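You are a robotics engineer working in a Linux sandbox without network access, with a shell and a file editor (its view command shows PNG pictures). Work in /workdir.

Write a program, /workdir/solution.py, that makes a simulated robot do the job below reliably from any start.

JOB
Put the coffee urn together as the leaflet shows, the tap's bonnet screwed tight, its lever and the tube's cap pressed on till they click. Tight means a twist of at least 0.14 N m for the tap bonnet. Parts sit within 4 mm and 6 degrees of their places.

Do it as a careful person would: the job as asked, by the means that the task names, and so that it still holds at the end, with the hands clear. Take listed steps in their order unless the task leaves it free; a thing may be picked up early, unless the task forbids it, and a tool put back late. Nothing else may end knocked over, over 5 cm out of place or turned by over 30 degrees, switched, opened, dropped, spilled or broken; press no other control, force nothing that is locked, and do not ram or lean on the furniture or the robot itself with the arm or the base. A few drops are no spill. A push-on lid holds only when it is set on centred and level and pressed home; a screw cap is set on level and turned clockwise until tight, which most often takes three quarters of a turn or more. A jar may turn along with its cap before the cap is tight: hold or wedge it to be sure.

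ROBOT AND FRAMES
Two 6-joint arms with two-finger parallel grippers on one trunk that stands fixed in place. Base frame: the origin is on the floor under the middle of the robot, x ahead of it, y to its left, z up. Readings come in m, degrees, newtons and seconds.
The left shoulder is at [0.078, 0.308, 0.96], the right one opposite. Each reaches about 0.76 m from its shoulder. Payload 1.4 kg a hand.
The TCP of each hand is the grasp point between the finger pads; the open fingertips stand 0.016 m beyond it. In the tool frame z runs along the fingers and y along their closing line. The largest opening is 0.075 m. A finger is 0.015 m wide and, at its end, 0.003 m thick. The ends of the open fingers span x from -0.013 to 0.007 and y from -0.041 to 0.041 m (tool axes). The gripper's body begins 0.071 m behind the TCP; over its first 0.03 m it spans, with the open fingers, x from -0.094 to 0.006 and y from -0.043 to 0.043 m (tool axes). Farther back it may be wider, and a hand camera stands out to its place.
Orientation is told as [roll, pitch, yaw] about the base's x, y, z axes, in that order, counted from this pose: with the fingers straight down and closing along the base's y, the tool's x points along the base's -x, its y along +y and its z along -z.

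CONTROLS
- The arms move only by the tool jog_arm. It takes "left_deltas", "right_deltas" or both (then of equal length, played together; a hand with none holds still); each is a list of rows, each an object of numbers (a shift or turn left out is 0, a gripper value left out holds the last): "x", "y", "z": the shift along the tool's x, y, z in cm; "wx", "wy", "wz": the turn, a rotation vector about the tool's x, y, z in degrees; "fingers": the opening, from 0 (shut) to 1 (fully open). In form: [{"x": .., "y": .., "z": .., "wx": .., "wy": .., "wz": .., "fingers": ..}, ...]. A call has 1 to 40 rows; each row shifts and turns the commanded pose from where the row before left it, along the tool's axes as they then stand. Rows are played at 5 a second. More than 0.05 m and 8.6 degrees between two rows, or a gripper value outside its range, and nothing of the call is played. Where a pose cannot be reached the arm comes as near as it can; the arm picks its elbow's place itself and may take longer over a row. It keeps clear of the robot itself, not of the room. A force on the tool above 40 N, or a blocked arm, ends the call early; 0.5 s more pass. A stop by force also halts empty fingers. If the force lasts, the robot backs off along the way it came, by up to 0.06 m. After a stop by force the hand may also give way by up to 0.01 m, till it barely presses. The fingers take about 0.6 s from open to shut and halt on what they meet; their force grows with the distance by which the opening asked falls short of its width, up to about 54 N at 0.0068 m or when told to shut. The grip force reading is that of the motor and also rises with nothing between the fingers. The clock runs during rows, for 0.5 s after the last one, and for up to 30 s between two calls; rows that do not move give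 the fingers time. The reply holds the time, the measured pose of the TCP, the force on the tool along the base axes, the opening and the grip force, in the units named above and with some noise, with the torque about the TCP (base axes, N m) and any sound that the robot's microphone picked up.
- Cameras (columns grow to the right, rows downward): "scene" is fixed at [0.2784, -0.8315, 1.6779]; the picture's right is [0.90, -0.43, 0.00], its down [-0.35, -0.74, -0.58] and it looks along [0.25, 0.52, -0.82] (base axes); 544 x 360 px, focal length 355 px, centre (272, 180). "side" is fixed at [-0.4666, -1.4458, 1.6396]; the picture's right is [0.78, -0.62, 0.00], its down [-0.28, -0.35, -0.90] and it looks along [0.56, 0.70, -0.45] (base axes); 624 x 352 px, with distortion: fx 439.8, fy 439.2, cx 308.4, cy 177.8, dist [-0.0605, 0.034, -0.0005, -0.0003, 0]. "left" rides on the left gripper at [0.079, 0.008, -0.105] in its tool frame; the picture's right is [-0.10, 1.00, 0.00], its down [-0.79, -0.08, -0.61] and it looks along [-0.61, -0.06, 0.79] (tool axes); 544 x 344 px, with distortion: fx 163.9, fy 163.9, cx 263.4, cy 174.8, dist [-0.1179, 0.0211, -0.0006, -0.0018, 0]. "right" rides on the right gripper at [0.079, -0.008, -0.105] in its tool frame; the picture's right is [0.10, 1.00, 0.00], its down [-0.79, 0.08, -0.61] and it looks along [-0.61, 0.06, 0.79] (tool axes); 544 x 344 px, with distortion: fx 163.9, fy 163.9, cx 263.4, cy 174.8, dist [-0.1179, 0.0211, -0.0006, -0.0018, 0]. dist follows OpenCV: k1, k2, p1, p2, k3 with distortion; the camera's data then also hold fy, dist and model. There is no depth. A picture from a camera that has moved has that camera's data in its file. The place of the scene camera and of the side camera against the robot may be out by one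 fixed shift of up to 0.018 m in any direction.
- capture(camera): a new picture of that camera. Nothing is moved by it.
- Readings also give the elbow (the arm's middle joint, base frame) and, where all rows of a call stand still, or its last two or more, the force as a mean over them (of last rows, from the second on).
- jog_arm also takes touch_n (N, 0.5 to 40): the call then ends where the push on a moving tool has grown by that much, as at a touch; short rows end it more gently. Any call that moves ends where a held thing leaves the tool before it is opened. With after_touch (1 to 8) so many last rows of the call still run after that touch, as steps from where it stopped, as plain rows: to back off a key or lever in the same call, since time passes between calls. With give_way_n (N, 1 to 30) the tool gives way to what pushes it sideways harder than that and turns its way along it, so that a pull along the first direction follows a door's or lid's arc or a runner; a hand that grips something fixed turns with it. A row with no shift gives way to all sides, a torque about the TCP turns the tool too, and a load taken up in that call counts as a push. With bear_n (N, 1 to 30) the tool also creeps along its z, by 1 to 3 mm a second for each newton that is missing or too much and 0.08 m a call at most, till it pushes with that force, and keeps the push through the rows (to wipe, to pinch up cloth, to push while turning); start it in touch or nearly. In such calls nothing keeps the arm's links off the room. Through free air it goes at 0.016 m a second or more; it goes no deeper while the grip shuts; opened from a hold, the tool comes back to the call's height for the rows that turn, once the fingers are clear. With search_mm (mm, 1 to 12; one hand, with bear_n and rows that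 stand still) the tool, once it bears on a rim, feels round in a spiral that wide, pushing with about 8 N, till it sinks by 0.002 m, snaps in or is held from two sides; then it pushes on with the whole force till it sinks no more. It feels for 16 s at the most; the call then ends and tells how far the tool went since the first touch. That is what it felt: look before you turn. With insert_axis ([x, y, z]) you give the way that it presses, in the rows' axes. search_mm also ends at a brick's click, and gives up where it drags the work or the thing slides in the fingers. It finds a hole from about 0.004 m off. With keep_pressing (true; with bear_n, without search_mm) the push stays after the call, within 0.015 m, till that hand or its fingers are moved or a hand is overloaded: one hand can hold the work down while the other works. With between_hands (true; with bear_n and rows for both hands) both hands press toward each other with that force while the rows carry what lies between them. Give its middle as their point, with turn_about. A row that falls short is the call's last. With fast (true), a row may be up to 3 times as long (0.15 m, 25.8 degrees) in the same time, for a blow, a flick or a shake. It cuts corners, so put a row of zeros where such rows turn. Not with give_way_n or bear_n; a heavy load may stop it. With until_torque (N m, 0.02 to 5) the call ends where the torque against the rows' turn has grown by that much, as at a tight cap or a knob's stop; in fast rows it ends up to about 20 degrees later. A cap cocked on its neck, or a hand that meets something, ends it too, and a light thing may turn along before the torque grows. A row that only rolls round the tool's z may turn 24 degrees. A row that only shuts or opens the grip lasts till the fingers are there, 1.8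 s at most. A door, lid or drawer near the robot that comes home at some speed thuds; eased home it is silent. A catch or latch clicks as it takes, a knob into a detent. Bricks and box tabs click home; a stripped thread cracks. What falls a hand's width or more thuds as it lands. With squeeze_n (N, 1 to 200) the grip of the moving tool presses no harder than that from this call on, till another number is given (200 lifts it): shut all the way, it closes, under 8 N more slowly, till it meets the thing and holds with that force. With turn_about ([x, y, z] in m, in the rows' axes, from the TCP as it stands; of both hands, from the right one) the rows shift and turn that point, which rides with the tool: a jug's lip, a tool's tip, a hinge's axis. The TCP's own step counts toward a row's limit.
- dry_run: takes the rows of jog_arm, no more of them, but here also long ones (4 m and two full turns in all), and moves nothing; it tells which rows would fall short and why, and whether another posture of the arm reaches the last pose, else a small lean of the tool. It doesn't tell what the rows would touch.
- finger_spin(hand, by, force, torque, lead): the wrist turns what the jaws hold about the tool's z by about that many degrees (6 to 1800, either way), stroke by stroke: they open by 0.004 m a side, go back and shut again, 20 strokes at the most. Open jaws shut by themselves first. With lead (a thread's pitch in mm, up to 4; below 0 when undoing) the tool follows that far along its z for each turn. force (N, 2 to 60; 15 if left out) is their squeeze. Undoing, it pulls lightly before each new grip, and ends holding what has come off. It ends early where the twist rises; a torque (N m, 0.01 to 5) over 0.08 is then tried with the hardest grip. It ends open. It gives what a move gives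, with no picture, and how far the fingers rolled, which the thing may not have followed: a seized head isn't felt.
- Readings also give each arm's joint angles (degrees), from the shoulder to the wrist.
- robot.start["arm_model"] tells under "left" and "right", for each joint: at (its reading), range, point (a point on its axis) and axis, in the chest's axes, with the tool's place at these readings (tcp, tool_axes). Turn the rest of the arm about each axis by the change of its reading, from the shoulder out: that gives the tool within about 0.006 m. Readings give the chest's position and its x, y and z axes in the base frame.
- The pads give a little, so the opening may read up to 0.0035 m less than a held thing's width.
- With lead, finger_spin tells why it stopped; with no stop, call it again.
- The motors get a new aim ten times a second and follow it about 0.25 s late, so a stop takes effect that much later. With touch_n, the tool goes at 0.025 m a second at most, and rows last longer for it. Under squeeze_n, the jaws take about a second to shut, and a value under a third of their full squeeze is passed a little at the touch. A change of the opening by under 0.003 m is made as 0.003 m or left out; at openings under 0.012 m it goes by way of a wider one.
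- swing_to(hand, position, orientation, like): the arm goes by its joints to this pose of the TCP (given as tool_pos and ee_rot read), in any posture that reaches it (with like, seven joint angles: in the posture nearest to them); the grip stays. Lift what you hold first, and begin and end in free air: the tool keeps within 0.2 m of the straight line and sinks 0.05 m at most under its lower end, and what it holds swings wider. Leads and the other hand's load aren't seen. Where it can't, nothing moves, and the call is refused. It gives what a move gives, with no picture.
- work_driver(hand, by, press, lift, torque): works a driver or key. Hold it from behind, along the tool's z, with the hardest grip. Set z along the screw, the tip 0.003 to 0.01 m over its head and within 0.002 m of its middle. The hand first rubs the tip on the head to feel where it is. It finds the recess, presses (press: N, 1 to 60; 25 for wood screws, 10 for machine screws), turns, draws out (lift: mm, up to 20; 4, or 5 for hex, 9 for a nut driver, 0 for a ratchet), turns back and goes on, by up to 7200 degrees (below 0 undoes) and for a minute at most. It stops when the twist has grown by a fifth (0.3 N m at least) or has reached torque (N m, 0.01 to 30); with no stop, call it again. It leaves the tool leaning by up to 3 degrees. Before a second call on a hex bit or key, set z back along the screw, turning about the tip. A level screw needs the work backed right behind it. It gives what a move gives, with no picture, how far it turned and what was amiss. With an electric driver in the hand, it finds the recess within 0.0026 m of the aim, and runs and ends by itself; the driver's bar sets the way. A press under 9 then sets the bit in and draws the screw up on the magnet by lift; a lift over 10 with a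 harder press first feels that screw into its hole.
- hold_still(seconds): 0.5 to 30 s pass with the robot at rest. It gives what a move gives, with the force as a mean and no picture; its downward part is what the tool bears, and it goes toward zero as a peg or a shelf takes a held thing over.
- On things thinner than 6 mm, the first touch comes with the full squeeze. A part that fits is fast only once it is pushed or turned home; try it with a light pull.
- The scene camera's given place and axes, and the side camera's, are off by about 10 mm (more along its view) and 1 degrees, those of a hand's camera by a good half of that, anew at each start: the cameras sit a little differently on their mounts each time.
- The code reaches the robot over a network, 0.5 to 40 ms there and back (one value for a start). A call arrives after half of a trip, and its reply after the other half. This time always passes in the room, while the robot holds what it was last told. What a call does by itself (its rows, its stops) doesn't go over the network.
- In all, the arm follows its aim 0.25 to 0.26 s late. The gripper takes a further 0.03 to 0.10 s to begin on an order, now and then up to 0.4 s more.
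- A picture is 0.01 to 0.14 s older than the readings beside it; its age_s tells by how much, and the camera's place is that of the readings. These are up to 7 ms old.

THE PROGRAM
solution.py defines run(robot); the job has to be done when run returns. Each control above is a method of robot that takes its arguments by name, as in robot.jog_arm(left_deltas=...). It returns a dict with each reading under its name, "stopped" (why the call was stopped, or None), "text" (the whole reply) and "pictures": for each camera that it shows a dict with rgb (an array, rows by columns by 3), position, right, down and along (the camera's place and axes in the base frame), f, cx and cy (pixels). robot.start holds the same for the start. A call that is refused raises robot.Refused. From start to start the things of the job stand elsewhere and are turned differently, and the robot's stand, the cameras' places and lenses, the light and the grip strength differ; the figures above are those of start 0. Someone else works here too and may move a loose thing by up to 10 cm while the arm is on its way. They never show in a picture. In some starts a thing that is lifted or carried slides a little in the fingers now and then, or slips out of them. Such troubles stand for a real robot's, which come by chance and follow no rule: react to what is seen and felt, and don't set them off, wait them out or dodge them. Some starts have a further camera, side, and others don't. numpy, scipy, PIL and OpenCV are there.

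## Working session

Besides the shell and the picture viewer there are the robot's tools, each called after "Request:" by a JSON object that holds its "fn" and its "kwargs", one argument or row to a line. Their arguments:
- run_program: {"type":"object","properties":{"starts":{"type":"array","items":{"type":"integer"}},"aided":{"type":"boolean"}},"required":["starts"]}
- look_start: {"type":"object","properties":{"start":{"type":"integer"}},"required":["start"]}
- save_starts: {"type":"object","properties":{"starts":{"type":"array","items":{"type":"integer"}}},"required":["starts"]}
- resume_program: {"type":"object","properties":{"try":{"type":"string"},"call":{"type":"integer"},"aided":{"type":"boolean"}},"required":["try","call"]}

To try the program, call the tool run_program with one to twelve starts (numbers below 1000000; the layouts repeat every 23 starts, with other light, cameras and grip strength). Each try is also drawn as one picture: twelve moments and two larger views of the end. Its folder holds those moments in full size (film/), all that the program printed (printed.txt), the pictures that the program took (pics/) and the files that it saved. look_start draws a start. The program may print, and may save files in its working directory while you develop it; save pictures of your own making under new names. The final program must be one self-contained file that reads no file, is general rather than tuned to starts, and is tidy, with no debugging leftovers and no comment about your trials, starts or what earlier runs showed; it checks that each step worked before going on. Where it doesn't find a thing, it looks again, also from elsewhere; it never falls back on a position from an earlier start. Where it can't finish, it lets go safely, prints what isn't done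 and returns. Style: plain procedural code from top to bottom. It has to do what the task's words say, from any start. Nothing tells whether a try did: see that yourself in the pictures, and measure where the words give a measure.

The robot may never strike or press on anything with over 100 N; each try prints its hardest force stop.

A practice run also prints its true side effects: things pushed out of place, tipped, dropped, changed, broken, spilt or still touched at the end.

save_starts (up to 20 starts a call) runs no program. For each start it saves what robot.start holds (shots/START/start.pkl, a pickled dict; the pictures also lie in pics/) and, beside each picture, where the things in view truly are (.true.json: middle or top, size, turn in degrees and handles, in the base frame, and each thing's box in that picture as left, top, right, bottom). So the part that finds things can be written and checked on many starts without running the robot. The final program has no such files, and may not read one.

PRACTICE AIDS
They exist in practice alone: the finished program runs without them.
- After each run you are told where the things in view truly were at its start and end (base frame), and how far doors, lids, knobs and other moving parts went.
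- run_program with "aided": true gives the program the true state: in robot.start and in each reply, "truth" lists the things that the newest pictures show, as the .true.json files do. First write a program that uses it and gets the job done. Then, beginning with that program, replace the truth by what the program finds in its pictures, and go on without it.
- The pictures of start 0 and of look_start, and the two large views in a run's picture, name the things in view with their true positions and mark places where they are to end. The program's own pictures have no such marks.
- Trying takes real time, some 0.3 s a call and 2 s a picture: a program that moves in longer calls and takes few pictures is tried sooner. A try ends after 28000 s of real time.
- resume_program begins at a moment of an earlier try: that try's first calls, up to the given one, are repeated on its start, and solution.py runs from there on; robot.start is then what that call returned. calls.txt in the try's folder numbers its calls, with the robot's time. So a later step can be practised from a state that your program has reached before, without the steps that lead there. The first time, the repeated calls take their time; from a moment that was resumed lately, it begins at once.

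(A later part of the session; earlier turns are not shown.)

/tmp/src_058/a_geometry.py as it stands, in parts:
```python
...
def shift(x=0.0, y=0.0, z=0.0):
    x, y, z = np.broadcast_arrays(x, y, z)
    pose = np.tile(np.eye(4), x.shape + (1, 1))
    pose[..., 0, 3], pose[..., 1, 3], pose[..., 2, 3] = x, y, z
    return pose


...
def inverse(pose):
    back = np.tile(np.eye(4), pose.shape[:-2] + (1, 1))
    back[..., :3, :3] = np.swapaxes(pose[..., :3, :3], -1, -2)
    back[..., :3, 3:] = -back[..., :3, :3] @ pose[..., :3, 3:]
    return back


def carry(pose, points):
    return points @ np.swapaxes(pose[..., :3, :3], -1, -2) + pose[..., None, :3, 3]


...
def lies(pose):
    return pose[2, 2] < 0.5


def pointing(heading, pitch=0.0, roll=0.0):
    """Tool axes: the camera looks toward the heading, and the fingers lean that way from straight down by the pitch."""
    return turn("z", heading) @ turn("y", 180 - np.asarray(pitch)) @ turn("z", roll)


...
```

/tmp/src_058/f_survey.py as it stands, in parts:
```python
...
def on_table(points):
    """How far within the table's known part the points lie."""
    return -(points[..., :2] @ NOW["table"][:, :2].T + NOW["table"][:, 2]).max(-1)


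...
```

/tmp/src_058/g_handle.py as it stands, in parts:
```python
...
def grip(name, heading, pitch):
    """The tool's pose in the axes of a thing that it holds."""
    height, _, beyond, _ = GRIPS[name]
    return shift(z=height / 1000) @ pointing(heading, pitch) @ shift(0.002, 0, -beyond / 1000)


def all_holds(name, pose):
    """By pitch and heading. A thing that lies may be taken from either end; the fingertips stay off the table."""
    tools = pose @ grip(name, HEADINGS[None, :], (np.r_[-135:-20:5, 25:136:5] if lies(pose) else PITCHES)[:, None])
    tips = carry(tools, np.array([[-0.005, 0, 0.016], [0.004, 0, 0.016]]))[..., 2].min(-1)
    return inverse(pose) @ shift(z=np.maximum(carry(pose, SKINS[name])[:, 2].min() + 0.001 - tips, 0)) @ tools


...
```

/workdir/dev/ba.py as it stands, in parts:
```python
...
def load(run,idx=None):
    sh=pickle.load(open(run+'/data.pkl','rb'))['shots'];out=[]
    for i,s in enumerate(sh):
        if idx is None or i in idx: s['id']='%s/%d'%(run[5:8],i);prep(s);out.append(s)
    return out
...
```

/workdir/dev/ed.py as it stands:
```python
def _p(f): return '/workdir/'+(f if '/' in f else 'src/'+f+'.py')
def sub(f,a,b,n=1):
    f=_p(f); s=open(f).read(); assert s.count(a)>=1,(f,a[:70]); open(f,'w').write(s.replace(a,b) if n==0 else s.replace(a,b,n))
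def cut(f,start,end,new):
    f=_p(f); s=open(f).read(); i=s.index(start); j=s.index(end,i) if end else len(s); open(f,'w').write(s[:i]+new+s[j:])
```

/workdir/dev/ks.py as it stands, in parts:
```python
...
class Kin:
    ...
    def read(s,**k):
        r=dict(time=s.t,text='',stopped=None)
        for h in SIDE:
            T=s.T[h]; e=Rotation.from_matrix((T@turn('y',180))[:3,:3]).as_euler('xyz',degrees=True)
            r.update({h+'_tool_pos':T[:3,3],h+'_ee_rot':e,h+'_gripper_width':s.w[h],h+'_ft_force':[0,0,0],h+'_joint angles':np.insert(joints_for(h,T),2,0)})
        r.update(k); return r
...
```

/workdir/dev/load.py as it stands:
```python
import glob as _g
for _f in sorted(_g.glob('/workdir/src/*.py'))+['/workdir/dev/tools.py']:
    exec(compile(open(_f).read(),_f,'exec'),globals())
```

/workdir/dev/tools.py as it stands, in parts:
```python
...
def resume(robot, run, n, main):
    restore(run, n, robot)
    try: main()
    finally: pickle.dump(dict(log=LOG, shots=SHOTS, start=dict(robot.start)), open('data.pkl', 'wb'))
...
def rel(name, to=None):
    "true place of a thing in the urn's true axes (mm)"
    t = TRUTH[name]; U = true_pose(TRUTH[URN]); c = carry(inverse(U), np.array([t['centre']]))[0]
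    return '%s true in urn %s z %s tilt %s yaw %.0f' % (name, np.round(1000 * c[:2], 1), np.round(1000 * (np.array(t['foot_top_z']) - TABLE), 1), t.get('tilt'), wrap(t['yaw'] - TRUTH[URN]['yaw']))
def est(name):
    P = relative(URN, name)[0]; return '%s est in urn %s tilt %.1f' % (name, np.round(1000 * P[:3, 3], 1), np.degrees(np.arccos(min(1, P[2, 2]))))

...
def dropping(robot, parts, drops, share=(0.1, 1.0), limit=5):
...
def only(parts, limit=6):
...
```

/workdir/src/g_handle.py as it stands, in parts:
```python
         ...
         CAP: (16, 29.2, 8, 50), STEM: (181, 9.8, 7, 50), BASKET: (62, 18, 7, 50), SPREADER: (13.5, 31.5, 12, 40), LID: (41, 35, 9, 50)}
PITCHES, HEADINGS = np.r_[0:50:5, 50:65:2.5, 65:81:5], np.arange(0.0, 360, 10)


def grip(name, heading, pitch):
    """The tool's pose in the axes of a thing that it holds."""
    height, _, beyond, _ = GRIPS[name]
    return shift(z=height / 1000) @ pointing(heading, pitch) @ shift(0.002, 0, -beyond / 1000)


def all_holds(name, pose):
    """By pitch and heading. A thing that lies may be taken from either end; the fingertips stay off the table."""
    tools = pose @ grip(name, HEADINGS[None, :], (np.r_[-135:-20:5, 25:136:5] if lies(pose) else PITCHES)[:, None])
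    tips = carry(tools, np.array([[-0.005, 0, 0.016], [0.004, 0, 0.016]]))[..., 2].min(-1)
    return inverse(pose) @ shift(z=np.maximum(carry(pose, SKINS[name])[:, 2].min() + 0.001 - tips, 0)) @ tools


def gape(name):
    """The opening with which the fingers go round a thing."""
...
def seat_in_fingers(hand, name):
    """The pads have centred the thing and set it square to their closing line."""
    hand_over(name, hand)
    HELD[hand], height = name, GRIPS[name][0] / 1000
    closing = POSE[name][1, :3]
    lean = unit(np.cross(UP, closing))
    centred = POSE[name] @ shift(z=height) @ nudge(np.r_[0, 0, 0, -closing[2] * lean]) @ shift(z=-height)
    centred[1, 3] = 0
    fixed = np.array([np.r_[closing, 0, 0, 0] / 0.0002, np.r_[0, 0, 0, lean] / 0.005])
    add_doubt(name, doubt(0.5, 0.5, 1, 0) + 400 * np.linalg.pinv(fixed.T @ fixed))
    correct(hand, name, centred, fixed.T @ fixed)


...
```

```bash
cd /workdir && cat dev/kl.py | cut -c1-260; sed -n 58,65p src/b_shapes.py | cut -c1-250; cat dev/slips.py | head -20 | cut -c1-200
```

```text
# kinematic test of taking lying parts: python3 dev/kl.py NAME "range(..)"
import sys
args=sys.argv[1:]; __name__='x'
exec(open('/workdir/dev/ks.py').read())
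import io, contextlib
def report(t): pass
def approach(hand,name,hold,width):
    NOW['w']=width-0.016; _approach(hand,name,hold,width); EV.append('%s:%.0f/r%.0f'%(hand[0].upper(),bearing(-hold[2,[2,0]]),angles(hand)[5]))
def set_down(hand,spot):
    n=HELD[hand]; _set_down(hand,spot); v=POSE[n][:3,3]-shoulder(hand); EV.append('(%.2f %s r%.0f)'%(length(v[:2]),'b%.0f'%wrap(bearing(POSE[n][:,2])-bearing(v)) if lies(POSE[n]) else 'up',angles(hand)[5]))
def state_before(s,name):
    f=f'/tmp/kl_{s}.pkl'; robot=setup(s); NOW.update({'urn is near':True,'setbacks':0})
    if not os.path.exists(f):
        bring_urn_near(parts_left()); pickle.dump((POSE,ON),open(f,'wb')); robot=setup(s); NOW.update({'urn is near':True,'setbacks':0})
    p,o=pickle.load(open(f,'rb')); POSE.update(p); ON.update(o)
    for n in SEATS:
        if n==name: break
        believe(n,SEATS[n][0],doubt(.5,.2,.1,.5),URN)
    return robot
for nm in args[0].split(','):
  name=globals()[nm]; out=[]
  for s in eval(args[1]):
    robot=state_before(s%23,name); R=np.random.default_rng(s); a=pose_of(name)[:2,3]; b=(pose_of(URN)@SEATS[name][0])[:2,3]
    while True:
        xy=a+R.uniform()*(b-a)+R.normal(0,.04,2); P=standing(*xy,R.uniform(0,360))@rest(name,*RESTS[name][0])
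        if distances(solids_of({n:p for n,p in placed_things().items() if n!=name}),carry(P,SKINS[name])).min()>0.002: break
    believe_resting(name,P); NOW['setbacks']=2; EV.clear(); t0=time.time(); gap=distances(solids_of({n:p for n,p in placed_things().items() if n!=name}),carry(P,SKINS[name])).min()
    buf=io.StringIO()
    with contextlib.redirect_stdout(buf):
        try:
            while ON[name]!=URN and NOW['setbacks']<3: NOW['setbacks']+=not attempt(next_step)
        except RuntimeError: print('RUNTIME')
    ok=ON[name]==URN; out.append(sum(':' in e for e in EV) if ok else 0)
    if not ok or len(args)>2: print(' ',nm,s,'ok' if ok else 'FAIL','gap %.0f'%(1000*gap),'xy',np.round(xy,2),'b%.0f'%bearing(P[:,2]),'%.0fs'%(time.time()-t0),' '.join(EV)[:90],'|',buf.getvalue().strip().split('\n')[-1][9:70],flush=True)
  print(nm,out,flush=True)
    LEAFLET: [block(210, 149, -3, 0, at=shift(z=0.002) @ turn("x", 62) @ shift(0, 0.149), lip=PALE), block(210, 25, 0, 250, at=shift(0, 0.17))],
}
UP_CLOSE = {GLASS: [tube(6, 0, 175, **all_round(BLUE))] + [tube(6, z - 1, z + 1, band=RED) for z in np.linspace(44, 131.8, 5)],
            BASKET: [tube(70.3, 59.8, 62.3, 67.1, lip=STEEL, hole=DARK), tube(9, 3, 70.4, 4.7, hole=DARK)],
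            LID: [tube(94.4, 0, 12, lip=STEEL), tube(17, 33.5, 47.5, **all_round(DARK))]}
IN_HAND = {**UP_CLOSE, LEVER: [tube(9.7, 0, 15.4, bottom=DEEP_RED)], BASKET: [tube(69.6, 1.7, 60, sides=STEEL, bottom=STEEL)]}
ON_BOARD = {PLUNGER: shift(-0.085, 0, 0.022), SPRING: shift(-0.03, 0, 0.022), LEVER: standing(0.028, 0, 90, 0.022), GLASS: shift(0.085, 0, 0.004)}
SURROUNDINGS = [block(3000, 3000, -500, 0, at=shift(z=TABLE)), block(170, 400, -500, 0, at=shift(0, 0, 0.91))]
# true movement of held parts in the hand: python3 dev/slips.py RUNPREFIX
import os,sys; os.environ['KIN']='1'
exec(open('/workdir/dev/load.py').read())
for run in sorted(glob.glob('/workdir/runs/'+sys.argv[1]+'*')):
    d=pickle.load(open(run+'/data.pkl','rb')); begin(Fake(d['start'])); last=None; out=''
    for s in d['shots']:
        h=s['cam']; n=s['held'].get(h)
        if not n or n not in s['truth']:
            if not s['held']: last=None
            continue
        POSE.update(s['pose']); ON.update(s['on']); BENT.update(s['bent']); take_readings(s['read'])
        g=true_pose(s['truth'][URN])[:3,3]-pose_of(URN)[:3,3]; T=tool_pose(h)
        p=carry(inverse(T),(np.array(s['truth'][n]['centre'])-g)[None])[0]
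        if last is None or last[0]!=n:
            last=(n,POSE[n].copy()); out+='\n  %s p%.0f @%d:'%(n.split()[-1],np.degrees(np.arccos(-POSE[n][2,2])),s['n'])
        p0=carry(last[1],np.array([[0,0,SKINS[n][:,2].max()/2]]))[0]
        v=1000*turn('z',90-bearing(T[:,1]))[:3,:3]@T[:3,:3]@(p-p0)
        out+=' %.0f,%.0f/%d'%(v[0],v[2],round(s['truth'][n].get('tilt',0)-np.degrees(np.arccos(min(1,(T@last[1])[2,2])))))
    print(run.split('/')[-1],out.replace('-0','0'))
```

```bash
cd /workdir && cat > /tmp/e5.py <<'EOF'
exec(open('/workdir/dev/ed.py').read())
sub('g_handle','''PITCHES, HEADINGS =''','''LOWER_GRIPS = {GLASS: [125, 88], STEM: [140, 80, 45]}   # where else a long thing may be held once it has fallen over
PITCHES, HEADINGS =''')
cut('g_handle','def grip(','    tips = carry(tools','''def all_holds(name, pose):
    """The tool's poses in the axes of a thing that it holds, by pitch and heading.
    A thing that lies may be taken from either end; the fingertips stay off the table."""
    height, _, beyond, _ = GRIPS[name]
    heights, pitches = ([height] + LOWER_GRIPS.get(name, []), np.r_[-135:-20:5, 25:136:5]) if lies(pose) else ([height], PITCHES)
    holds = pointing(HEADINGS[None, :], pitches[:, None]) @ shift(0.002, 0, -beyond / 1000)
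    tools = np.concatenate([pose @ shift(z=height / 1000) @ holds for height in heights])
''')
sub('g_handle','''    HELD[hand], height = name, GRIPS[name][0] / 1000
''','''    HELD[hand], height = name, (inverse(POSE[name]) @ shift(-0.002, 0, GRIPS[name][2] / 1000))[2, 3]
''')
sub('dev/kl.py','R.normal(0,.04,2)','R.normal(0,.065,2)')
sub('dev/kl.py',".min()>0.002: break",".min()>0.002 and on_table(P[:3,3])>-0.04: break")
EOF
python3 /tmp/e5.py; grep -n "grip(" src/*.py dev/*.py | cut -c1-120; rm -f /tmp/kl_*.pkl; export OMP_NUM_THREADS=1 OPENBLAS_NUM_THREADS=1; (timeout 560 python3 dev/kl.py STEM "range(0,46,2)" v > /tmp/k0.txt 2>&1 & timeout 560 python3 dev/kl.py STEM "range(1,46,2)" v > /tmp/k1.txt 2>&1; wait); cat /tmp/k0.txt /tmp/k1.txt | cut -c1-200
```

```text
dev/dv.py:48:    def grip(s,h,w,**k):
dev/t3.py:14:        e=ease_of_putting('right',name,grip(name,0,PITCHES)).max(1); ok=PITCHES[e>0]
  STEM 0 ok gap 26 xy [ 0.51 -0.28] b-7 11s R:95/r3 (0.45 b-112 r94) R:60/r66 | 
  STEM 2 ok gap 63 xy [ 0.41 -0.21] b54 9s R:95/r-39 (0.43 b-112 r95) R:60/r64 | 
  STEM 4 ok gap 8 xy [0.48 0.16] b166 1s L:-55/r13 (0.44 up r81) L:30/r30 | 
  STEM 6 ok gap 94 xy [ 0.38 -0.29] b-77 1s R:85/r55 (0.45 up r-6) R:40/r-29 | 
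  STEM 8 ok gap 32 xy [ 0.47 -0.19] b142 1s R:60/r-96 | 
  STEM 10 ok gap 13 xy [ 0.42 -0.26] b122 2s R:-50/r63 (0.37 up r73) R:30/r18 | 
  STEM 12 ok gap 14 xy [ 0.66 -0.4 ] b163 1s R:-55/r7 (0.42 up r78) R:45/r28 | 
  STEM 14 ok gap 18 xy [ 0.43 -0.12] b-50 2s R:85/r57 (0.45 up r7) R:35/r3 | 
  STEM 16 ok gap 76 xy [ 0.43 -0.27] b-111 1s R:60/r77 | 
  STEM 18 ok gap 40 xy [ 0.74 -0.23] b-95 2s R:55/r-24 (0.53 up r-26) R:-50/r-76 (0.38 up r-90) L:30/r31 | 
  STEM 20 ok gap 61 xy [ 0.38 -0.27] b-69 1s R:60/r39 | 
  STEM 22 ok gap 100 xy [ 0.32 -0.34] b-125 1s R:60/r60 | 
  STEM 24 ok gap 83 xy [ 0.6  -0.19] b-178 1s R:-55/r10 (0.44 up r90) R:45/r-4 | 
  STEM 26 ok gap 8 xy [ 0.42 -0.27] b-24 9s R:90/r14 (0.40 b-113 r91) R:60/r62 | 
  STEM 28 ok gap 9 xy [0.38 0.15] b171 1s L:-50/r23 (0.44 up r-71) L:40/r39 | 
  STEM 30 ok gap 8 xy [ 0.57 -0.23] b-147 1s R:-55/r-26 (0.44 up r81) R:40/r-29 | 
  STEM 32 ok gap 63 xy [ 0.41 -0.2 ] b116 2s R:-50/r80 (0.32 up r-68) L:35/r-11 | 
  STEM 34 ok gap 7 xy [ 0.35 -0.1 ] b-126 1s R:-60/r-24 (0.44 up r78) R:35/r30 | 
  STEM 36 ok gap 38 xy [0.38 0.36] b145 1s L:-60/r-69 (0.42 up r-80) L:30/r17 | 
  STEM 38 ok gap 12 xy [ 0.52 -0.17] b14 10s R:100/r-7 (0.45 b112 r-100) R:-50/r78 (0.44 up r84) R:40/r52 | 
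  STEM 40 ok gap 40 xy [ 0.45 -0.16] b122 1s R:60/r-67 | 
  STEM 42 ok gap 84 xy [ 0.42 -0.27] b-77 1s R:60/r46 | 
  STEM 44 ok gap 90 xy [ 0.37 -0.23] b-11 1s R:85/r17 (0.42 up r-14) R:35/r-4 | 
STEM [2, 2, 2, 2, 1, 2, 2, 2, 1, 3, 1, 1, 2, 2, 2, 2, 2, 2, 2, 3, 1, 1, 2]
  STEM 1 ok gap 15 xy [ 0.61 -0.15] b147 1s R:-50/r52 (0.44 up r78) R:40/r15 | 
  STEM 3 ok gap 34 xy [ 0.39 -0.24] b-16 6s R:95/r21 (0.54 up r11) R:40/r-23 | 
  STEM 5 ok gap 16 xy [0.46 0.08] b103 9s R:-80/r107 (0.51 b-178 r-3) R:-60/r-3 (0.45 up r82) L:45/r-17 | 
  STEM 7 ok gap 11 xy [ 0.46 -0.15] b-64 1s R:85/r65 (0.44 up r-10) R:45/r9 | 
  STEM 9 ok gap 19 xy [ 0.5  -0.19] b-78 1s R:80/r75 (0.44 up r19) R:45/r-39 | 
  STEM 11 ok gap 31 xy [ 0.42 -0.23] b-71 1s R:60/r47 | 
  STEM 13 ok gap 53 xy [0.3 0.5] b94 1s L:80/r38 (0.42 up r-14) L:30/r-3 | 
  STEM 15 ok gap 60 xy [ 0.57 -0.22] b16 10s R:125/r-6 (0.45 b-112 r97) R:60/r66 | 
  STEM 17 ok gap 39 xy [ 0.47 -0.32] b-95 1s R:80/r73 (0.44 up r15) R:45/r-71 | 
  STEM 19 ok gap 17 xy [ 0.59 -0.17] b22 9s R:105/r-9 (0.47 b-111 r114) R:60/r67 | 
  STEM 21 ok gap 33 xy [ 0.59 -0.23] b32 9s R:130/r-20 (0.42 b-113 r100) R:80/r79 (0.42 up r-15) R:35/r-35 | 
  STEM 23 ok gap 27 xy [ 0.58 -0.44] b140 1s R:-55/r25 (0.44 up r77) R:30/r-12 | 
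  STEM 25 ok gap 3 xy [ 0.43 -0.35] b132 1s R:60/r-108 | 
  STEM 27 ok gap 21 xy [0.56 0.29] b-18 8s L:95/r-10 (0.46 b112 r99) L:60/r67 | 
  STEM 29 ok gap 55 xy [ 0.46 -0.23] b95 1s R:-55/r99 (0.39 up r-60) R:40/r-40 | 
  STEM 31 ok gap 7 xy [0.47 0.13] b-6 16s R:20/r94 (handle 0.53 -0.03 151) L:90/r6 (0.45 b112 r93) L:60/r66 | 
  STEM 33 ok gap 4 xy [ 0.41 -0.17] b92 13s R:120/r-85 (0.43 b112 r-110) R:-50/r79 (0.37 up r88) R:30/r8 | 
  STEM 35 FAIL gap 21 xy [ 0.65 -0.44] b-33 107s R:60/r58 (handle 0.52 -0.04 -175) | the pump stem cannot be taken so that it goes in
  STEM 37 ok gap 9 xy [ 0.58 -0.24] b-108 1s R:75/r94 (0.45 up r1) R:35/r-7 | 
  STEM 39 ok gap 37 xy [ 0.38 -0.14] b173 1s R:-50/r29 (0.43 up r88) R:45/r-36 | 
  STEM 41 FAIL gap 4 xy [ 0.56 -0.04] b12 27s R:45/r-1 (0.52 up r32) R:110/r40 | there is no free place for the pump stem
  STEM 43 ok gap 12 xy [ 0.49 -0.22] b-167 1s R:-55/r-2 (0.43 up r79) R:45/r8 | 
  STEM 45 ok gap 24 xy [ 0.4  -0.19] b-68 1s R:60/r49 | 
STEM [2, 2, 3, 2, 2, 1, 2, 2, 2, 2, 3, 2, 1, 2, 2, 3, 3, 0, 2, 2, 0, 2, 1]
```

```bash
cd /workdir && ls runs/058_start318/ck* | tr '\n' ' ' | sed 's/runs.058_start318.//g'; cat > solution.py <<'EOF'
exec(open('/workdir/dev/load.py').read())
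def run(robot): resume(robot,'058_start318',689,only([STEM,BASKET],8))
EOF
```

```text
ck0017.pkl ck0083.pkl ck0179.pkl ck0205.pkl ck0236.pkl ck0458.pkl ck0496.pkl ck0534.pkl ck0574.pkl ck0590.pkl ck0592.pkl ck0613.pkl ck0639.pkl ck0648.pkl ck0685.pkl ck0689.pkl ck0691.pkl ck0693.pkl ck0695.pkl ck0697.pkl 
```

Request:
{"fn": "resume_program", "kwargs": {
  "try": "058_start318",
  "call": 689,
  "aided": true
}}

```text
start 318: the program ran to its end; ended at 1127 s after 87 calls; force stops 0; side effects: none; picture: runs/059_start318/film.png
truly, at the start (base frame, m): coffee urn middle [0.765, 0.002, 0.87], turned -176.0 degrees; tap plunger middle [0.475, 0.34, 0.789], turned -97.0 degrees; tap spring middle [0.468, 0.286, 0.77], turned -97.0 degrees; sight tube middle [0.453, 0.172, 0.831], turned -97.0 degrees; pump stem middle [0.521, -0.102, 0.835], turned 3.0 degrees; coffee basket middle [0.749, -0.237, 0.775], turned 179.0 degrees; spreader plate middle [0.543, -0.531, 0.748], turned 61.0 degrees; urn lid middle [0.676, 0.377, 0.764], turned -72.0 degrees; tap bonnet middle [0.489, 0.07, 0.749], turned -41.0 degrees; tap lever middle [0.461, 0.228, 0.788], turned -97.0 degrees; tube cap middle [0.443, -0.187, 0.752], turned -153.0 degrees; tap parts board middle [0.464, 0.256, 0.756], turned -97.0 degrees
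truly, at the end (base frame, m): coffee urn middle [0.522, -0.001, 0.87], turned -176.0 degrees; tap plunger middle [0.513, 0.121, 0.845], turned -115.0 degrees; sight tube middle [0.421, 0.021, 0.91], turned -105.0 degrees; pump stem middle [0.524, -0.043, 0.885], turned -15.0 degrees; coffee basket middle [0.523, -0.044, 0.937], turned -147.0 degrees; spreader plate middle [0.543, -0.531, 0.748], turned 61.0 degrees; urn lid middle [0.676, 0.377, 0.764], turned -72.0 degrees; tap bonnet middle [0.513, 0.122, 0.851], turned 14.0 degrees; tap lever middle [0.513, 0.121, 0.887], turned 4.0 degrees; tube cap middle [0.421, 0.021, 0.99], turned -129.0 degrees; tap parts board middle [0.464, 0.257, 0.756], turned -97.0 degrees
left []
```

```bash
cd /workdir && cat > solution.py <<'EOF'
exec(open('/workdir/dev/load.py').read())
def run(robot): dropping(robot,[GLASS,CAP,STEM,BASKET,SPREADER,LID],[GLASS,CAP,STEM,BASKET,SPREADER,LID],(0.05,0.8),6)
EOF
```

```text
(no output)
```

Request:
{"fn": "run_program", "kwargs": {
  "starts": [400,402,405,407,409,411,414,416],
  "aided": true
}}

```text
start 400: the program ran to its end; ended at 2189 s after 1431 calls; force stops 0; side effects: none; picture: runs/060_start400/film.png
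truly, at the start (base frame, m): coffee urn middle [0.644, -0.012, 0.87], turned -15.0 degrees; tap plunger middle [0.453, 0.37, 0.789], turned -110.0 degrees; tap spring middle [0.434, 0.318, 0.77], turned -110.0 degrees; sight tube middle [0.395, 0.21, 0.831], turned -110.0 degrees; pump stem middle [0.336, -0.242, 0.835], turned 37.0 degrees; coffee basket middle [0.648, -0.383, 0.775], turned -74.0 degrees; spreader plate middle [0.414, -0.503, 0.748], turned -67.0 degrees; urn lid middle [0.712, 0.324, 0.764], turned -103.0 degrees; tap bonnet middle [0.431, -0.114, 0.749], turned 150.0 degrees; tap lever middle [0.414, 0.263, 0.788], turned -110.0 degrees; tube cap middle [0.49, -0.232, 0.752], turned 117.0 degrees; tap parts board middle [0.424, 0.29, 0.756], turned -110.0 degrees
truly, at the end (base frame, m): coffee urn middle [0.488, -0.011, 0.87], turned -65.0 degrees; tap plunger middle [0.453, 0.37, 0.789], turned -110.0 degrees; sight tube middle [0.504, -0.112, 0.91], turned -7.0 degrees; pump stem middle [0.505, 0.063, 0.897], turned -177.0 degrees; coffee basket middle [0.507, -0.296, 0.775], turned 160.0 degrees; spreader plate middle [0.53, -0.01, 0.818], turned -16.0 degrees; urn lid middle [0.526, 0.008, 1.015], turned -135.0 degrees; tap bonnet middle [0.431, -0.114, 0.749], turned 150.0 degrees; tap lever middle [0.414, 0.263, 0.788], turned -110.0 degrees; tube cap middle [0.503, -0.113, 0.99], turned -25.0 degrees; tap parts board middle [0.424, 0.29, 0.756], turned -110.0 degrees
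Setback: dropped on purpose
Setback: the sight tube has slipped out of the right hand
Setback: dropped on purpose
Setback: the tube cap has slipped out of the right hand
Setback: dropped on purpose
Setback: the pump stem has slipped out of the right hand
Setback: the pump stem is not found
Setback: the pump stem is not found
Setback: the pump stem is not found
Setback: the pump stem is not found
Setback: dropped on purpose
Setback: the coffee basket has slipped out of the right hand
Setback: the coffee basket did not go in
Setback: the coffee basket did not go in
Setback: the coffee basket did not go in
Setback: the coffee basket did not go in
Setback: dropped on purpose
Setback: the spreader plate has slipped out of the right hand
Setback: dropped on purpose
Setback: the urn lid has slipped out of the left hand
The urn is put together.

start 402: the program ran to its end; ended at 1664 s after 1165 calls; force stops 0; side effects: none; picture: runs/060_start402/film.png
truly, at the start (base frame, m): coffee urn middle [0.664, -0.117, 0.87], turned -91.0 degrees; tap plunger middle [0.408, 0.284, 0.789], turned -55.0 degrees; tap spring middle [0.439, 0.239, 0.77], turned -55.0 degrees; sight tube middle [0.505, 0.145, 0.831], turned -55.0 degrees; pump stem middle [0.433, -0.268, 0.835], turned 22.0 degrees; coffee basket middle [0.676, -0.358, 0.775], turned -76.0 degrees; spreader plate middle [0.53, -0.596, 0.748], turned -168.0 degrees; urn lid middle [0.782, 0.186, 0.764], turned 118.0 degrees; tap bonnet middle [0.457, -0.077, 0.749], turned -73.0 degrees; tap lever middle [0.473, 0.191, 0.788], turned -55.0 degrees; tube cap middle [0.525, -0.451, 0.752], turned 10.0 degrees; tap parts board middle [0.456, 0.214, 0.756], turned -55.0 degrees
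truly, at the end (base frame, m): coffee urn middle [0.506, -0.05, 0.87], turned -110.0 degrees; tap plunger middle [0.408, 0.284, 0.789], turned -55.0 degrees; tap spring middle [0.439, 0.239, 0.77], turned -55.0 degrees; sight tube middle [0.541, 0.302, 0.746], turned 170.0 degrees; pump stem middle [0.546, -0.064, 0.885], turned 83.0 degrees; coffee basket middle [0.545, -0.064, 0.937], turned -83.0 degrees; spreader plate middle [0.546, -0.064, 0.972], turned -91.0 degrees; urn lid middle [0.547, -0.064, 1.015], turned 89.0 degrees; tap bonnet middle [0.502, -0.356, 0.749], turned -82.0 degrees; tap lever middle [0.473, 0.191, 0.788], turned -55.0 degrees; tube cap middle [0.446, -0.134, 0.99], turned -57.0 degrees
Setback: dropped on purpose
Setback: the sight tube has slipped out of the right hand
Setback: the sight tube did not go in
Setback: the sight tube did not go in
Setback: the sight tube did not go in
Setback: the sight tube did not go in
Setback: dropped on purpose
Setback: the tube cap has slipped out of the right hand
Setback: the tube cap is not where it was
Setback: dropped on purpose
Setback: the pump stem has slipped out of the right hand
Setback: dropped on purpose
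Setback: the coffee basket has slipped out of the right hand
Setback: dropped on purpose
Setback: the spreader plate has slipped out of the right hand
Setback: dropped on purpose
Setback: the urn lid has slipped out of the left hand
The urn is put together.

start 405: the program ran to its end; ended at 3061 s after 1664 calls; force stops 0; side effects: urn tube cap on the floor; urn stem on the floor; urn spreader was dropped, not set down; urn lid was dropped, not set down; urn stem was dropped, not set down; urn basket was dropped, not set down; picture: runs/060_start405/film.png
truly, at the start (base frame, m): coffee urn middle [0.745, 0.12, 0.87], turned 10.0 degrees; tap plunger middle [0.482, 0.38, 0.789], turned -90.0 degrees; tap spring middle [0.482, 0.325, 0.77], turned -90.0 degrees; sight tube middle [0.483, 0.21, 0.831], turned -90.0 degrees; pump stem middle [0.477, -0.176, 0.835], turned -147.0 degrees; coffee basket middle [0.676, -0.229, 0.775], turned -71.0 degrees; spreader plate middle [0.452, -0.347, 0.748], turned -86.0 degrees; urn lid middle [0.738, 0.436, 0.764], turned -30.0 degrees; tap bonnet middle [0.451, 0.107, 0.749], turned 116.0 degrees; tap lever middle [0.483, 0.267, 0.788], turned -90.0 degrees; tube cap middle [0.421, 0.032, 0.752], turned -72.0 degrees; tap parts board middle [0.482, 0.295, 0.756], turned -90.0 degrees
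truly, at the end (base frame, m): coffee urn middle [0.489, -0.088, 0.87], turned -154.0 degrees; tap plunger middle [0.482, 0.38, 0.789], turned -90.0 degrees; tap spring middle [0.482, 0.325, 0.77], turned -90.0 degrees; sight tube middle [0.609, 0.301, 0.746], turned 171.0 degrees; pump stem middle [0.234, -1.039, 0.017], turned -70.0 degrees; coffee basket middle [0.508, -0.126, 0.837], turned -56.0 degrees; spreader plate middle [0.507, -0.127, 0.872], turned -37.0 degrees; urn lid middle [0.506, -0.125, 1.015], turned -87.0 degrees; tap bonnet middle [0.451, 0.109, 0.749], turned 115.0 degrees; tap lever middle [0.482, 0.267, 0.788], turned -90.0 degrees; tube cap middle [-0.01, -0.521, 0.015], turned -144.0 degrees
Setback: the coffee basket is not where it was
Setback: dropped on purpose
Setback: the sight tube has slipped out of the left hand
Setback: the sight tube is not where it was
Setback: the sight tube did not go in
Setback: the sight tube did not go in
Setback: dropped on purpose
Setback: the tube cap has slipped out of the left hand
Setback: the tube cap is not found
Setback: the tube cap is not found
Setback: the tube cap is not found
Setback: the tube cap cannot be taken so that it goes in
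Setback: dropped on purpose
Setback: the pump stem has slipped out of the right hand
Setback: the pump stem is not found
Setback: the pump stem is not found
Setback: the pump stem cannot be taken so that it goes in
Setback: the pump stem cannot be taken so that it goes in
Setback: dropped on purpose
Setback: the coffee basket has slipped out of the right hand
Setback: dropped on purpose
Setback: the spreader plate has slipped out of the right hand
Setback: dropped on purpose
Setback: the urn lid has slipped out of the left hand
The urn is put together.

start 407: the program ran to its end; ended at 2819 s after 1836 calls; force stops 0; side effects: urn tube cap on the floor; picture: runs/060_start407/film.png
truly, at the start (base frame, m): coffee urn middle [0.63, -0.061, 0.87], turned -88.0 degrees; tap plunger middle [0.431, 0.322, 0.789], turned -98.0 degrees; tap spring middle [0.423, 0.268, 0.77], turned -98.0 degrees; sight tube middle [0.406, 0.154, 0.831], turned -98.0 degrees; pump stem middle [0.456, -0.338, 0.835], turned 176.0 degrees; coffee basket middle [0.583, -0.345, 0.775], turned 0.0 degrees; spreader plate middle [0.473, -0.579, 0.748], turned 16.0 degrees; urn lid middle [0.66, 0.272, 0.764], turned -104.0 degrees; tap bonnet middle [0.405, -0.037, 0.749], turned 164.0 degrees; tap lever middle [0.414, 0.21, 0.788], turned -98.0 degrees; tube cap middle [0.379, -0.206, 0.752], turned -132.0 degrees; tap parts board middle [0.418, 0.238, 0.756], turned -98.0 degrees
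truly, at the end (base frame, m): coffee urn middle [0.474, -0.133, 0.87], turned -108.0 degrees; tap plunger middle [0.39, 0.335, 0.762], turned -167.0 degrees; sight tube middle [0.423, -0.357, 0.746], turned -179.0 degrees; pump stem middle [0.525, -0.145, 0.875], turned -140.0 degrees; coffee basket middle [0.51, -0.342, 0.775], turned -25.0 degrees; spreader plate middle [0.483, -0.129, 0.861], turned 30.0 degrees; urn lid middle [0.514, -0.145, 1.015], turned -158.0 degrees; tap bonnet middle [0.405, -0.037, 0.749], turned 164.0 degrees; tap lever middle [0.397, 0.212, 0.788], turned -111.0 degrees; tube cap middle [-0.206, -0.728, 0.015], turned -14.0 degrees
Setback: dropped on purpose
Setback: the sight tube has slipped out of the right hand
Setback: the sight tube is not where it was
Setback: the sight tube is not where it was
Setback: the sight tube is not where it was
Setback: the sight tube is not where it was
Setback: dropped on purpose
Setback: the tube cap has slipped out of the right hand
Setback: the tube cap is not where it was
Setback: the tube cap is not where it was
Setback: the tube cap cannot be taken so that it goes in
Setback: the tube cap cannot be taken so that it goes in
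Setback: dropped on purpose
Setback: the pump stem has slipped out of the right hand
Setback: the pump stem is not where it was
Setback: the pump stem is not where it was
Setback: the pump stem is not where it was
Setback: the pump stem is not where it was
Setback: dropped on purpose
Setback: the coffee basket has slipped out of the right hand
Setback: the coffee basket did not go in
Setback: the coffee basket did not go in
Setback: the coffee basket did not go in
Setback: the coffee basket did not go in
Setback: dropped on purpose
Setback: the spreader plate has slipped out of the right hand
Setback: dropped on purpose
Setback: the urn lid has slipped out of the left hand
The urn is put together.

start 409: the program ran to its end; ended at 1076 s after 657 calls; force stops 0; side effects: none; picture: runs/060_start409/film.png
truly, at the start (base frame, m): coffee urn middle [0.599, 0.055, 0.87], turned -97.0 degrees; tap plunger middle [0.401, 0.397, 0.789], turned -92.0 degrees; tap spring middle [0.399, 0.342, 0.77], turned -92.0 degrees; sight tube middle [0.394, 0.227, 0.831], turned -92.0 degrees; pump stem middle [0.605, -0.381, 0.835], turned 54.0 degrees; coffee basket middle [0.625, -0.209, 0.775], turned 30.0 degrees; spreader plate middle [0.429, -0.224, 0.748], turned 177.0 degrees; urn lid middle [0.709, 0.365, 0.764], turned 26.0 degrees; tap bonnet middle [0.496, 0.377, 0.749], turned -167.0 degrees; tap lever middle [0.396, 0.284, 0.788], turned -92.0 degrees; tube cap middle [0.391, -0.045, 0.752], turned -22.0 degrees; tap parts board middle [0.397, 0.312, 0.756], turned -92.0 degrees
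truly, at the end (base frame, m): coffee urn middle [0.461, 0.041, 0.87], turned -85.0 degrees; tap plunger middle [0.401, 0.397, 0.789], turned -92.0 degrees; tap spring middle [0.399, 0.342, 0.77], turned -92.0 degrees; sight tube middle [0.442, -0.06, 0.91], turned -31.0 degrees; pump stem middle [0.503, 0.045, 0.885], turned -89.0 degrees; coffee basket middle [0.503, 0.046, 0.937], turned 24.0 degrees; spreader plate middle [0.504, 0.045, 0.972], turned -160.0 degrees; urn lid middle [0.504, 0.046, 1.015], turned -6.0 degrees; tap bonnet middle [0.502, 0.379, 0.749], turned -167.0 degrees; tap lever middle [0.396, 0.284, 0.788], turned -92.0 degrees; tube cap middle [0.441, -0.06, 0.99], turned -94.0 degrees; tap parts board middle [0.398, 0.312, 0.756], turned -92.0 degrees
Setback: dropped on purpose
Setback: the sight tube has slipped out of the right hand
Setback: dropped on purpose
Setback: the tube cap has slipped out of the right hand
Setback: dropped on purpose
Setback: the pump stem has slipped out of the right hand
Setback: dropped on purpose
Setback: the coffee basket has slipped out of the right hand
Setback: dropped on purpose
Setback: the spreader plate has slipped out of the left hand
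Setback: dropped on purpose
Setback: the urn lid has slipped out of the left hand
The urn is put together.

start 411: the program ran to its end; ended at 2856 s after 1805 calls; force stops 0; side effects: urn lid was dropped, not set down; urn stem was dropped, not set down; urn basket was dropped, not set down; urn spreader was dropped, not set down; picture: runs/060_start411/film.png
truly, at the start (base frame, m): coffee urn middle [0.686, -0.051, 0.87], turned -2.0 degrees; tap plunger middle [0.396, 0.301, 0.789], turned -69.0 degrees; tap spring middle [0.416, 0.25, 0.77], turned -69.0 degrees; sight tube middle [0.458, 0.143, 0.831], turned -69.0 degrees; pump stem middle [0.415, -0.267, 0.835], turned 164.0 degrees; coffee basket middle [0.624, -0.296, 0.775], turned 18.0 degrees; spreader plate middle [0.561, -0.52, 0.748], turned -83.0 degrees; urn lid middle [0.692, 0.301, 0.764], turned -99.0 degrees; tap bonnet middle [0.367, 0.069, 0.749], turned -84.0 degrees; tap lever middle [0.437, 0.196, 0.788], turned -69.0 degrees; tube cap middle [0.478, -0.204, 0.752], turned -98.0 degrees; tap parts board middle [0.427, 0.222, 0.756], turned -69.0 degrees
truly, at the end (base frame, m): coffee urn middle [0.51, -0.046, 0.87], turned -60.0 degrees; tap plunger middle [0.396, 0.301, 0.789], turned -69.0 degrees; sight tube middle [0.487, -0.383, 0.746], turned 159.0 degrees; pump stem middle [0.531, 0.006, 0.884], turned 160.0 degrees; coffee basket middle [0.452, -0.221, 0.775], turned -143.0 degrees; spreader plate middle [0.657, -0.198, 0.748], turned 97.0 degrees; urn lid middle [0.548, -0.024, 1.015], turned -152.0 degrees; tap bonnet middle [0.367, 0.069, 0.749], turned -84.0 degrees; tap lever middle [0.437, 0.196, 0.788], turned -69.0 degrees;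 tube cap middle [0.536, -0.147, 0.99], turned 80.0 degrees
Setback: dropped on purpose
Setback: the sight tube has slipped out of the right hand
Setback: the sight tube did not go in
Setback: the sight tube did not go in
Setback: the sight tube did not go in
Setback: the sight tube did not go in
Setback: dropped on purpose
Setback: the tube cap has slipped out of the right hand
Setback: dropped on purpose
Setback: the pump stem has slipped out of the right hand
Setback: the pump stem is not found
Setback: the pump stem is not found
Setback: the pump stem is not found
Setback: the pump stem is not found
Setback: dropped on purpose
Setback: the coffee basket has slipped out of the right hand
Setback: the coffee basket did not go in
Setback: the coffee basket did not go in
Setback: the coffee basket did not go in
Setback: the coffee basket did not go in
Setback: dropped on purpose
Setback: the spreader plate has slipped out of the right hand
Setback: the spreader plate has slipped out of the right hand
Setback: the spreader plate has slipped out of the right hand
Setback: the spreader plate is not where it was
Setback: the spreader plate has slipped out of the right hand
Setback: dropped on purpose
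Setback: the urn lid has slipped out of the left hand
The urn is put together.

start 414: the program ran to its end; ended at 1864 s after 1118 calls; force stops 0; side effects: urn lid was dropped, not set down; urn stem was dropped, not set down; urn spreader was dropped, not set down; picture: runs/060_start414/film.png
truly, at the start (base frame, m): coffee urn middle [0.675, -0.125, 0.87], turned -89.0 degrees; tap plunger middle [0.495, 0.223, 0.789], turned -96.0 degrees; tap spring middle [0.489, 0.168, 0.77], turned -96.0 degrees; sight tube middle [0.478, 0.054, 0.831], turned -96.0 degrees; pump stem middle [0.463, -0.062, 0.835], turned 10.0 degrees; coffee basket middle [0.667, -0.376, 0.775], turned 168.0 degrees; spreader plate middle [0.523, -0.587, 0.748], turned 16.0 degrees; urn lid middle [0.764, 0.185, 0.764], turned -28.0 degrees; tap bonnet middle [0.574, 0.159, 0.749], turned -34.0 degrees; tap lever middle [0.484, 0.111, 0.788], turned -96.0 degrees; tube cap middle [0.462, -0.271, 0.752], turned -2.0 degrees; tap parts board middle [0.486, 0.138, 0.756], turned -96.0 degrees
truly, at the end (base frame, m): coffee urn middle [0.494, -0.083, 0.87], turned -121.0 degrees; tap plunger middle [0.495, 0.223, 0.789], turned -96.0 degrees; sight tube middle [0.417, -0.153, 0.91], turned 12.0 degrees; pump stem middle [0.53, -0.106, 0.885], turned -16.0 degrees; coffee basket middle [0.53, -0.106, 0.937], turned -162.0 degrees; spreader plate middle [0.53, -0.105, 0.972], turned 76.0 degrees; urn lid middle [0.529, -0.104, 1.015], turned -62.0 degrees; tap bonnet middle [0.579, 0.16, 0.749], turned -36.0 degrees; tap lever middle [0.484, 0.111, 0.788], turned -96.0 degrees; tube cap middle [1.078, -0.111, 0.755], turned 175.0 degrees
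Setback: dropped on purpose
Setback: the sight tube has slipped out of the right hand
Setback: dropped on purpose
Setback: the tube cap has slipped out of the right hand
Setback: the tube cap is not found
Setback: the tube cap is not found
Setback: the tube cap is not found
Setback: the tube cap is not found
Setback: dropped on purpose
Setback: the pump stem has slipped out of the right hand
Setback: dropped on purpose
Setback: the coffee basket has slipped out of the right hand
Setback: dropped on purpose
Setback: the spreader plate has slipped out of the right hand
Setback: dropped on purpose
Setback: the urn lid has slipped out of the left hand
The urn is put together.

start 416: the program ran to its end; ended at 1121 s after 698 calls; force stops 0; side effects: urn stem was dropped, not set down; urn basket was dropped, not set down; urn lid was dropped, not set down; picture: runs/060_start416/film.png
truly, at the start (base frame, m): coffee urn middle [0.633, 0.112, 0.87], turned -84.0 degrees; tap plunger middle [0.434, 0.339, 0.789], turned -99.0 degrees; tap spring middle [0.425, 0.284, 0.77], turned -99.0 degrees; sight tube middle [0.407, 0.171, 0.831], turned -99.0 degrees; pump stem middle [0.41, -0.375, 0.835], turned -125.0 degrees; coffee basket middle [0.612, -0.175, 0.775], turned -85.0 degrees; spreader plate middle [0.56, -0.378, 0.748], turned -108.0 degrees; urn lid middle [0.678, 0.407, 0.764], turned -78.0 degrees; tap bonnet middle [0.451, 0.44, 0.749], turned 171.0 degrees; tap lever middle [0.416, 0.227, 0.788], turned -99.0 degrees; tube cap middle [0.429, 0.0, 0.752], turned 105.0 degrees; tap parts board middle [0.421, 0.255, 0.756], turned -99.0 degrees
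truly, at the end (base frame, m): coffee urn middle [0.501, -0.017, 0.87], turned -49.0 degrees; tap plunger middle [0.434, 0.339, 0.789], turned -99.0 degrees; tap spring middle [0.425, 0.284, 0.77], turned -99.0 degrees; sight tube middle [0.545, -0.11, 0.91], turned -107.0 degrees; pump stem middle [0.532, 0.012, 0.885], turned -144.0 degrees; coffee basket middle [0.532, 0.012, 0.937], turned -12.0 degrees; spreader plate middle [0.533, 0.012, 0.972], turned -66.0 degrees; urn lid middle [0.532, 0.012, 1.015], turned -112.0 degrees; tap bonnet middle [0.451, 0.44, 0.749], turned 171.0 degrees; tap lever middle [0.416, 0.227, 0.788], turned -99.0 degrees; tube cap middle [0.545, -0.11, 0.99], turned -51.0 degrees
Setback: dropped on purpose
Setback: the sight tube has slipped out of the right hand
Setback: dropped on purpose
Setback: the tube cap has slipped out of the right hand
Setback: dropped on purpose
Setback: the pump stem has slipped out of the right hand
Setback: dropped on purpose
Setback: the coffee basket has slipped out of the right hand
Setback: the coffee basket is not where it was
Setback: dropped on purpose
Setback: the spreader plate has slipped out of the right hand
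Setback: dropped on purpose
Setback: the urn lid has slipped out of the left hand
The urn is put together.
```

```bash
cd /workdir; for s in 402 411 407; do echo == $s; grep -v " look \| glided\|SEATED" runs/060_start$s/notes.txt | sed -n '/DROPPED sight/,/GIVEN UP/p' | sed 's/F \[.*//; s/est in urn//; s/true in urn//; s/sight tube//g' | cut -c1-190 | head -24; done
```

```text
== 402
125 229s DROPPED  [0.491  0.0851 0.8793] ([0.458, 0.075, 0.759], 99)
125 229s TROUBLE dropped on purpose ['put_in'] ['
127 232s LET GO   [ 104.4 -123.4    0.3] tilt 0.1 |  [131.8 -98.1] z [-2. 40.] tilt 99 yaw -81
127 232s TROUBLE the  has slipped out of the right hand ['check_hold'] ['
157 286s RECOVER  True 0.96(0.458 0.072 0.758 t82 b63) others ['0.96(0.458 0.072 0.758 t82 b63)', '0.93(0.460 0.073 0.752 t86 b61)', '0.91(0.458 0.071 0.752 t86 b62)'] true ([0.458, 0.075, 0
168 307s TAKEN left pitch 90   [139.8 -11.2  40.5] tilt 81.6 |  [130.6 -97.5] z [32. 74.] tilt 99 yaw -77 
179 324s aligned  up 160 est 0.1 -0.2 true 0.9 1.3 tilt 178 pitch 88
180 326s lowered left -1.9   [ 70.8 100.4 200. ] tilt 0.3 |  [69.8 98.5] z [200. 375.] tilt 178 yaw -53 
181 326s aligned  up 118 est 0.5 -0.3 true 0.9 1.3 tilt 178 pitch 87
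183 331s lowered left 10.9   [ 67.6 101.7 168.2] tilt 2.0 |  [69.8 98.5] z [168. 343.] tilt 178 yaw -53 
193 342s aligned  up 127 est -1.7 0.2 true 0.3 -0.8 tilt 179 pitch 87
194 344s lowered left -0.5   [ 72.5 100.5 171.5] tilt 0.1 |  [70.4 99.8] z [171. 346.] tilt 180 yaw -52 
195 344s aligned  up 89 est -0.9 0.2 true 0.1 0.2 tilt 180 pitch 88
197 348s lowered left 41.7   [ 69.3  97.7 169. ] tilt 1.6 |  [70.8 98.9] z [167. 343.] tilt 179 yaw -51 
207 358s aligned  up 129 est 2.5 1.6 true 3.1 0.7 tilt 178 pitch 84
208 361s lowered left 0.7   [ 69.5  99.8 172.7] tilt 0.5 |  [68.6 99.1] z [172. 348.] tilt 177 yaw -60 
209 361s aligned  up 90 est 0.9 0.1 true 2.1 0.5 tilt 177 pitch 84
211 364s lowered left 40.5   [ 67.9 100.6 167.7] tilt 1.3 |  [69.5 99.5] z [168. 343.] tilt 177 yaw -60 
221 374s aligned  up 131 est -0.6 -0.2 true -0.5 3.1 tilt 179 pitch 86
222 377s lowered left 1.0   [ 70.7 101.1 173. ] tilt 0.5 |  [72.1 98.3] z [173. 349.] tilt 178 yaw -65 
232 387s aligned  up 130 est -0.7 -0.5 true 5.7 -0.1 tilt 176 pitch 85
236 393s lowered left 28.2   [ 69.5  96.6 200.4] tilt 1.2 |  [66.2 98.3] z [199. 374.] tilt 176 yaw -61 
246 402s aligned  up 125 est -4.4 0.4 true -0.4 0.0 tilt 180 pitch 85
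247 405s lowered left -0.4   [ 74.5 100.3 171.6] tilt 0.2 |  [ 70.9 100.1] z [171. 346.] tilt 179 yaw -64 
== 411
110 200s DROPPED  [0.4787 0.1661 0.8813] ([0.451, 0.053, 0.758], 98)
110 200s TROUBLE dropped on purpose ['put_in'] ['
112 202s LET GO   [ -77.3 -176.9    0.1] tilt 0.1 |  [  24.2 -122.3] z [-2. 39.] tilt 98 yaw 40
112 202s TROUBLE the  has slipped out of the right hand ['check_hold'] ['
142 255s RECOVER  True 0.90(0.444 0.058 0.758 t82 b79) others ['0.91(0.454 0.060 0.746 t90 b-105)', '0.90(0.444 0.058 0.758 t82 b79)', '0.89(0.441 0.043 0.755 t84 b78)'] true ([0.451, 0.053,
152 270s TAKEN right pitch 85   [ 93.7 -74.   39.3] tilt 82.0 |  [  23.5 -123. ] z [31. 72.] tilt 98 yaw 39 
164 290s aligned  up 159 est 0.5 -0.4 true -0.8 1.2 tilt 180 pitch 84
165 292s lowered left -0.6   [ 71.  100.9 201.5] tilt 0.4 |  [71.5 99. ] z [201. 377.] tilt 180 yaw 84 
166 292s aligned  up 119 est -0.8 0.6 true -0.9 1.2 tilt 180 pitch 84
168 297s lowered left 11.5   [ 68.1 100.2 168.8] tilt 1.6 |  [70.8 98.3] z [167. 342.] tilt 179 yaw 85 
178 307s aligned  up 130 est -2.0 0.1 true -5.8 1.3 tilt 176 pitch 84
180 310s lowered left 41.3   [ 68.6  99.5 213.8] tilt 2.8 |  [76.5 98.3] z [213. 389.] tilt 175 yaw 86 
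190 320s aligned  up 162 est 2.3 -0.8 true -1.9 -0.8 tilt 179 pitch 80
192 322s lowered left 43.7   [ 58.  104.  246.8] tilt 5.6 |  [ 68.7 100.4] z [246. 422.] tilt 176 yaw 85 
202 331s aligned  up 160 est 0.5 -1.1 true 1.0 3.7 tilt 178 pitch 80
205 336s lowered left 1.6   [ 70.1 102.1 203.6] tilt 0.9 |  [70.8 96.9] z [204. 379.] tilt 178 yaw 84 
206 336s aligned  up 121 est -0.0 -1.0 true 0.2 3.1 tilt 178 pitch 80
208 341s lowered left 11.3   [ 66.9 102.4 168.5] tilt 2.0 |  [70.8 98.3] z [168. 343.] tilt 178 yaw 84 
218 351s aligned  up 127 est -1.1 -0.9 true 1.1 0.1 tilt 179 pitch 79
220 355s lowered left 0.5   [ 72.5  98.4 172.5] tilt 0.8 |  [69.4 98.3] z [171. 346.] tilt 178 yaw 84 
221 355s aligned  up 89 est 2.1 -0.8 true 1.4 1.5 tilt 178 pitch 79
223 358s lowered left 41.8   [ 66.3  99.8 168.9] tilt 0.8 |  [69.4 99.7] z [168. 343.] tilt 179 yaw 85 
233 368s aligned  up 126 est -3.8 -0.5 true -0.8 1.2 tilt 180 pitch 79
234 371s lowered left -1.5   [ 75.1 100.5 170.4] tilt 0.6 |  [71.5 99. ] z [169. 344.] tilt 180 yaw 85 
== 407
72 136s DROPPED  [0.4268 0.1364 0.8474] ([0.403, 0.159, 0.832], 4)
72 136s TROUBLE dropped on purpose ['put_in'] ['
74 139s LET GO   [220.2 -81.6  -0.1] tilt 0.1 |  [255.  -88.5] z [  4. 179.] tilt 4 yaw 27
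74 139s TROUBLE the  has slipped out of the right hand ['check_hold'] ['
106 192s RECOVER  False  others ['0.91(0.402 0.163 0.831 t4 b125)', '0.90(0.389 0.163 0.830 t3 b100)', '0.88(0.401 0.164 0.836 t4 b129)'] true ([0.507, 0.141, 0.757], 97, -93.0) 49s
134 254s RECOVER  True 0.89(0.500 0.144 0.758 t82 b170) others ['0.89(0.500 0.144 0.758 t82 b170)', '0.77(0.511 0.145 0.758 t82 b170)', '0.76(0.510 0.144 0.758 t82 b170)'] true ([0.507, 0.14
137 261s TROUBLE the  is not where it was ['fetch', 'take', 'approach', 'expect', 'lose'] ['
158 292s FIND tap parts board [0.4155 0.2406] -> (array([0.4062, 0.2414, 0.74  ]), -97) true (array([0.409, 0.24 , 0.74 ]), -97, 0)
177 348s RECOVER  True 0.94(0.506 0.143 0.758 t82 b170) others ['0.94(0.506 0.144 0.758 t82 b170)', '0.94(0.506 0.143 0.758 t82 b170)', '0.93(0.504 0.144 0.758 t82 b170)'] true ([0.507, 0.14
182 357s TROUBLE the  is not where it was ['fetch', 'take', 'approach', 'expect', 'lose'] ['
223 442s RECOVER  True 0.95(0.505 0.144 0.758 t82 b170) others ['0.95(0.505 0.144 0.758 t82 b170)', '0.94(0.507 0.143 0.758 t82 b170)', '0.93(0.502 0.146 0.758 t82 b170)'] true ([0.507, 0.14
226 448s TROUBLE the  is not where it was ['fetch', 'take', 'approach', 'expect', 'lose'] ['
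267 532s RECOVER  True 0.94(0.506 0.143 0.758 t82 b170) others ['0.94(0.507 0.144 0.755 t84 b169)', '0.94(0.506 0.144 0.758 t82 b170)', '0.94(0.506 0.143 0.758 t82 b170)'] true ([0.507, 0.14
270 539s TROUBLE the  is not where it was ['fetch', 'take', 'approach', 'expect', 'lose'] ['
270 539s GIVEN UP 
```

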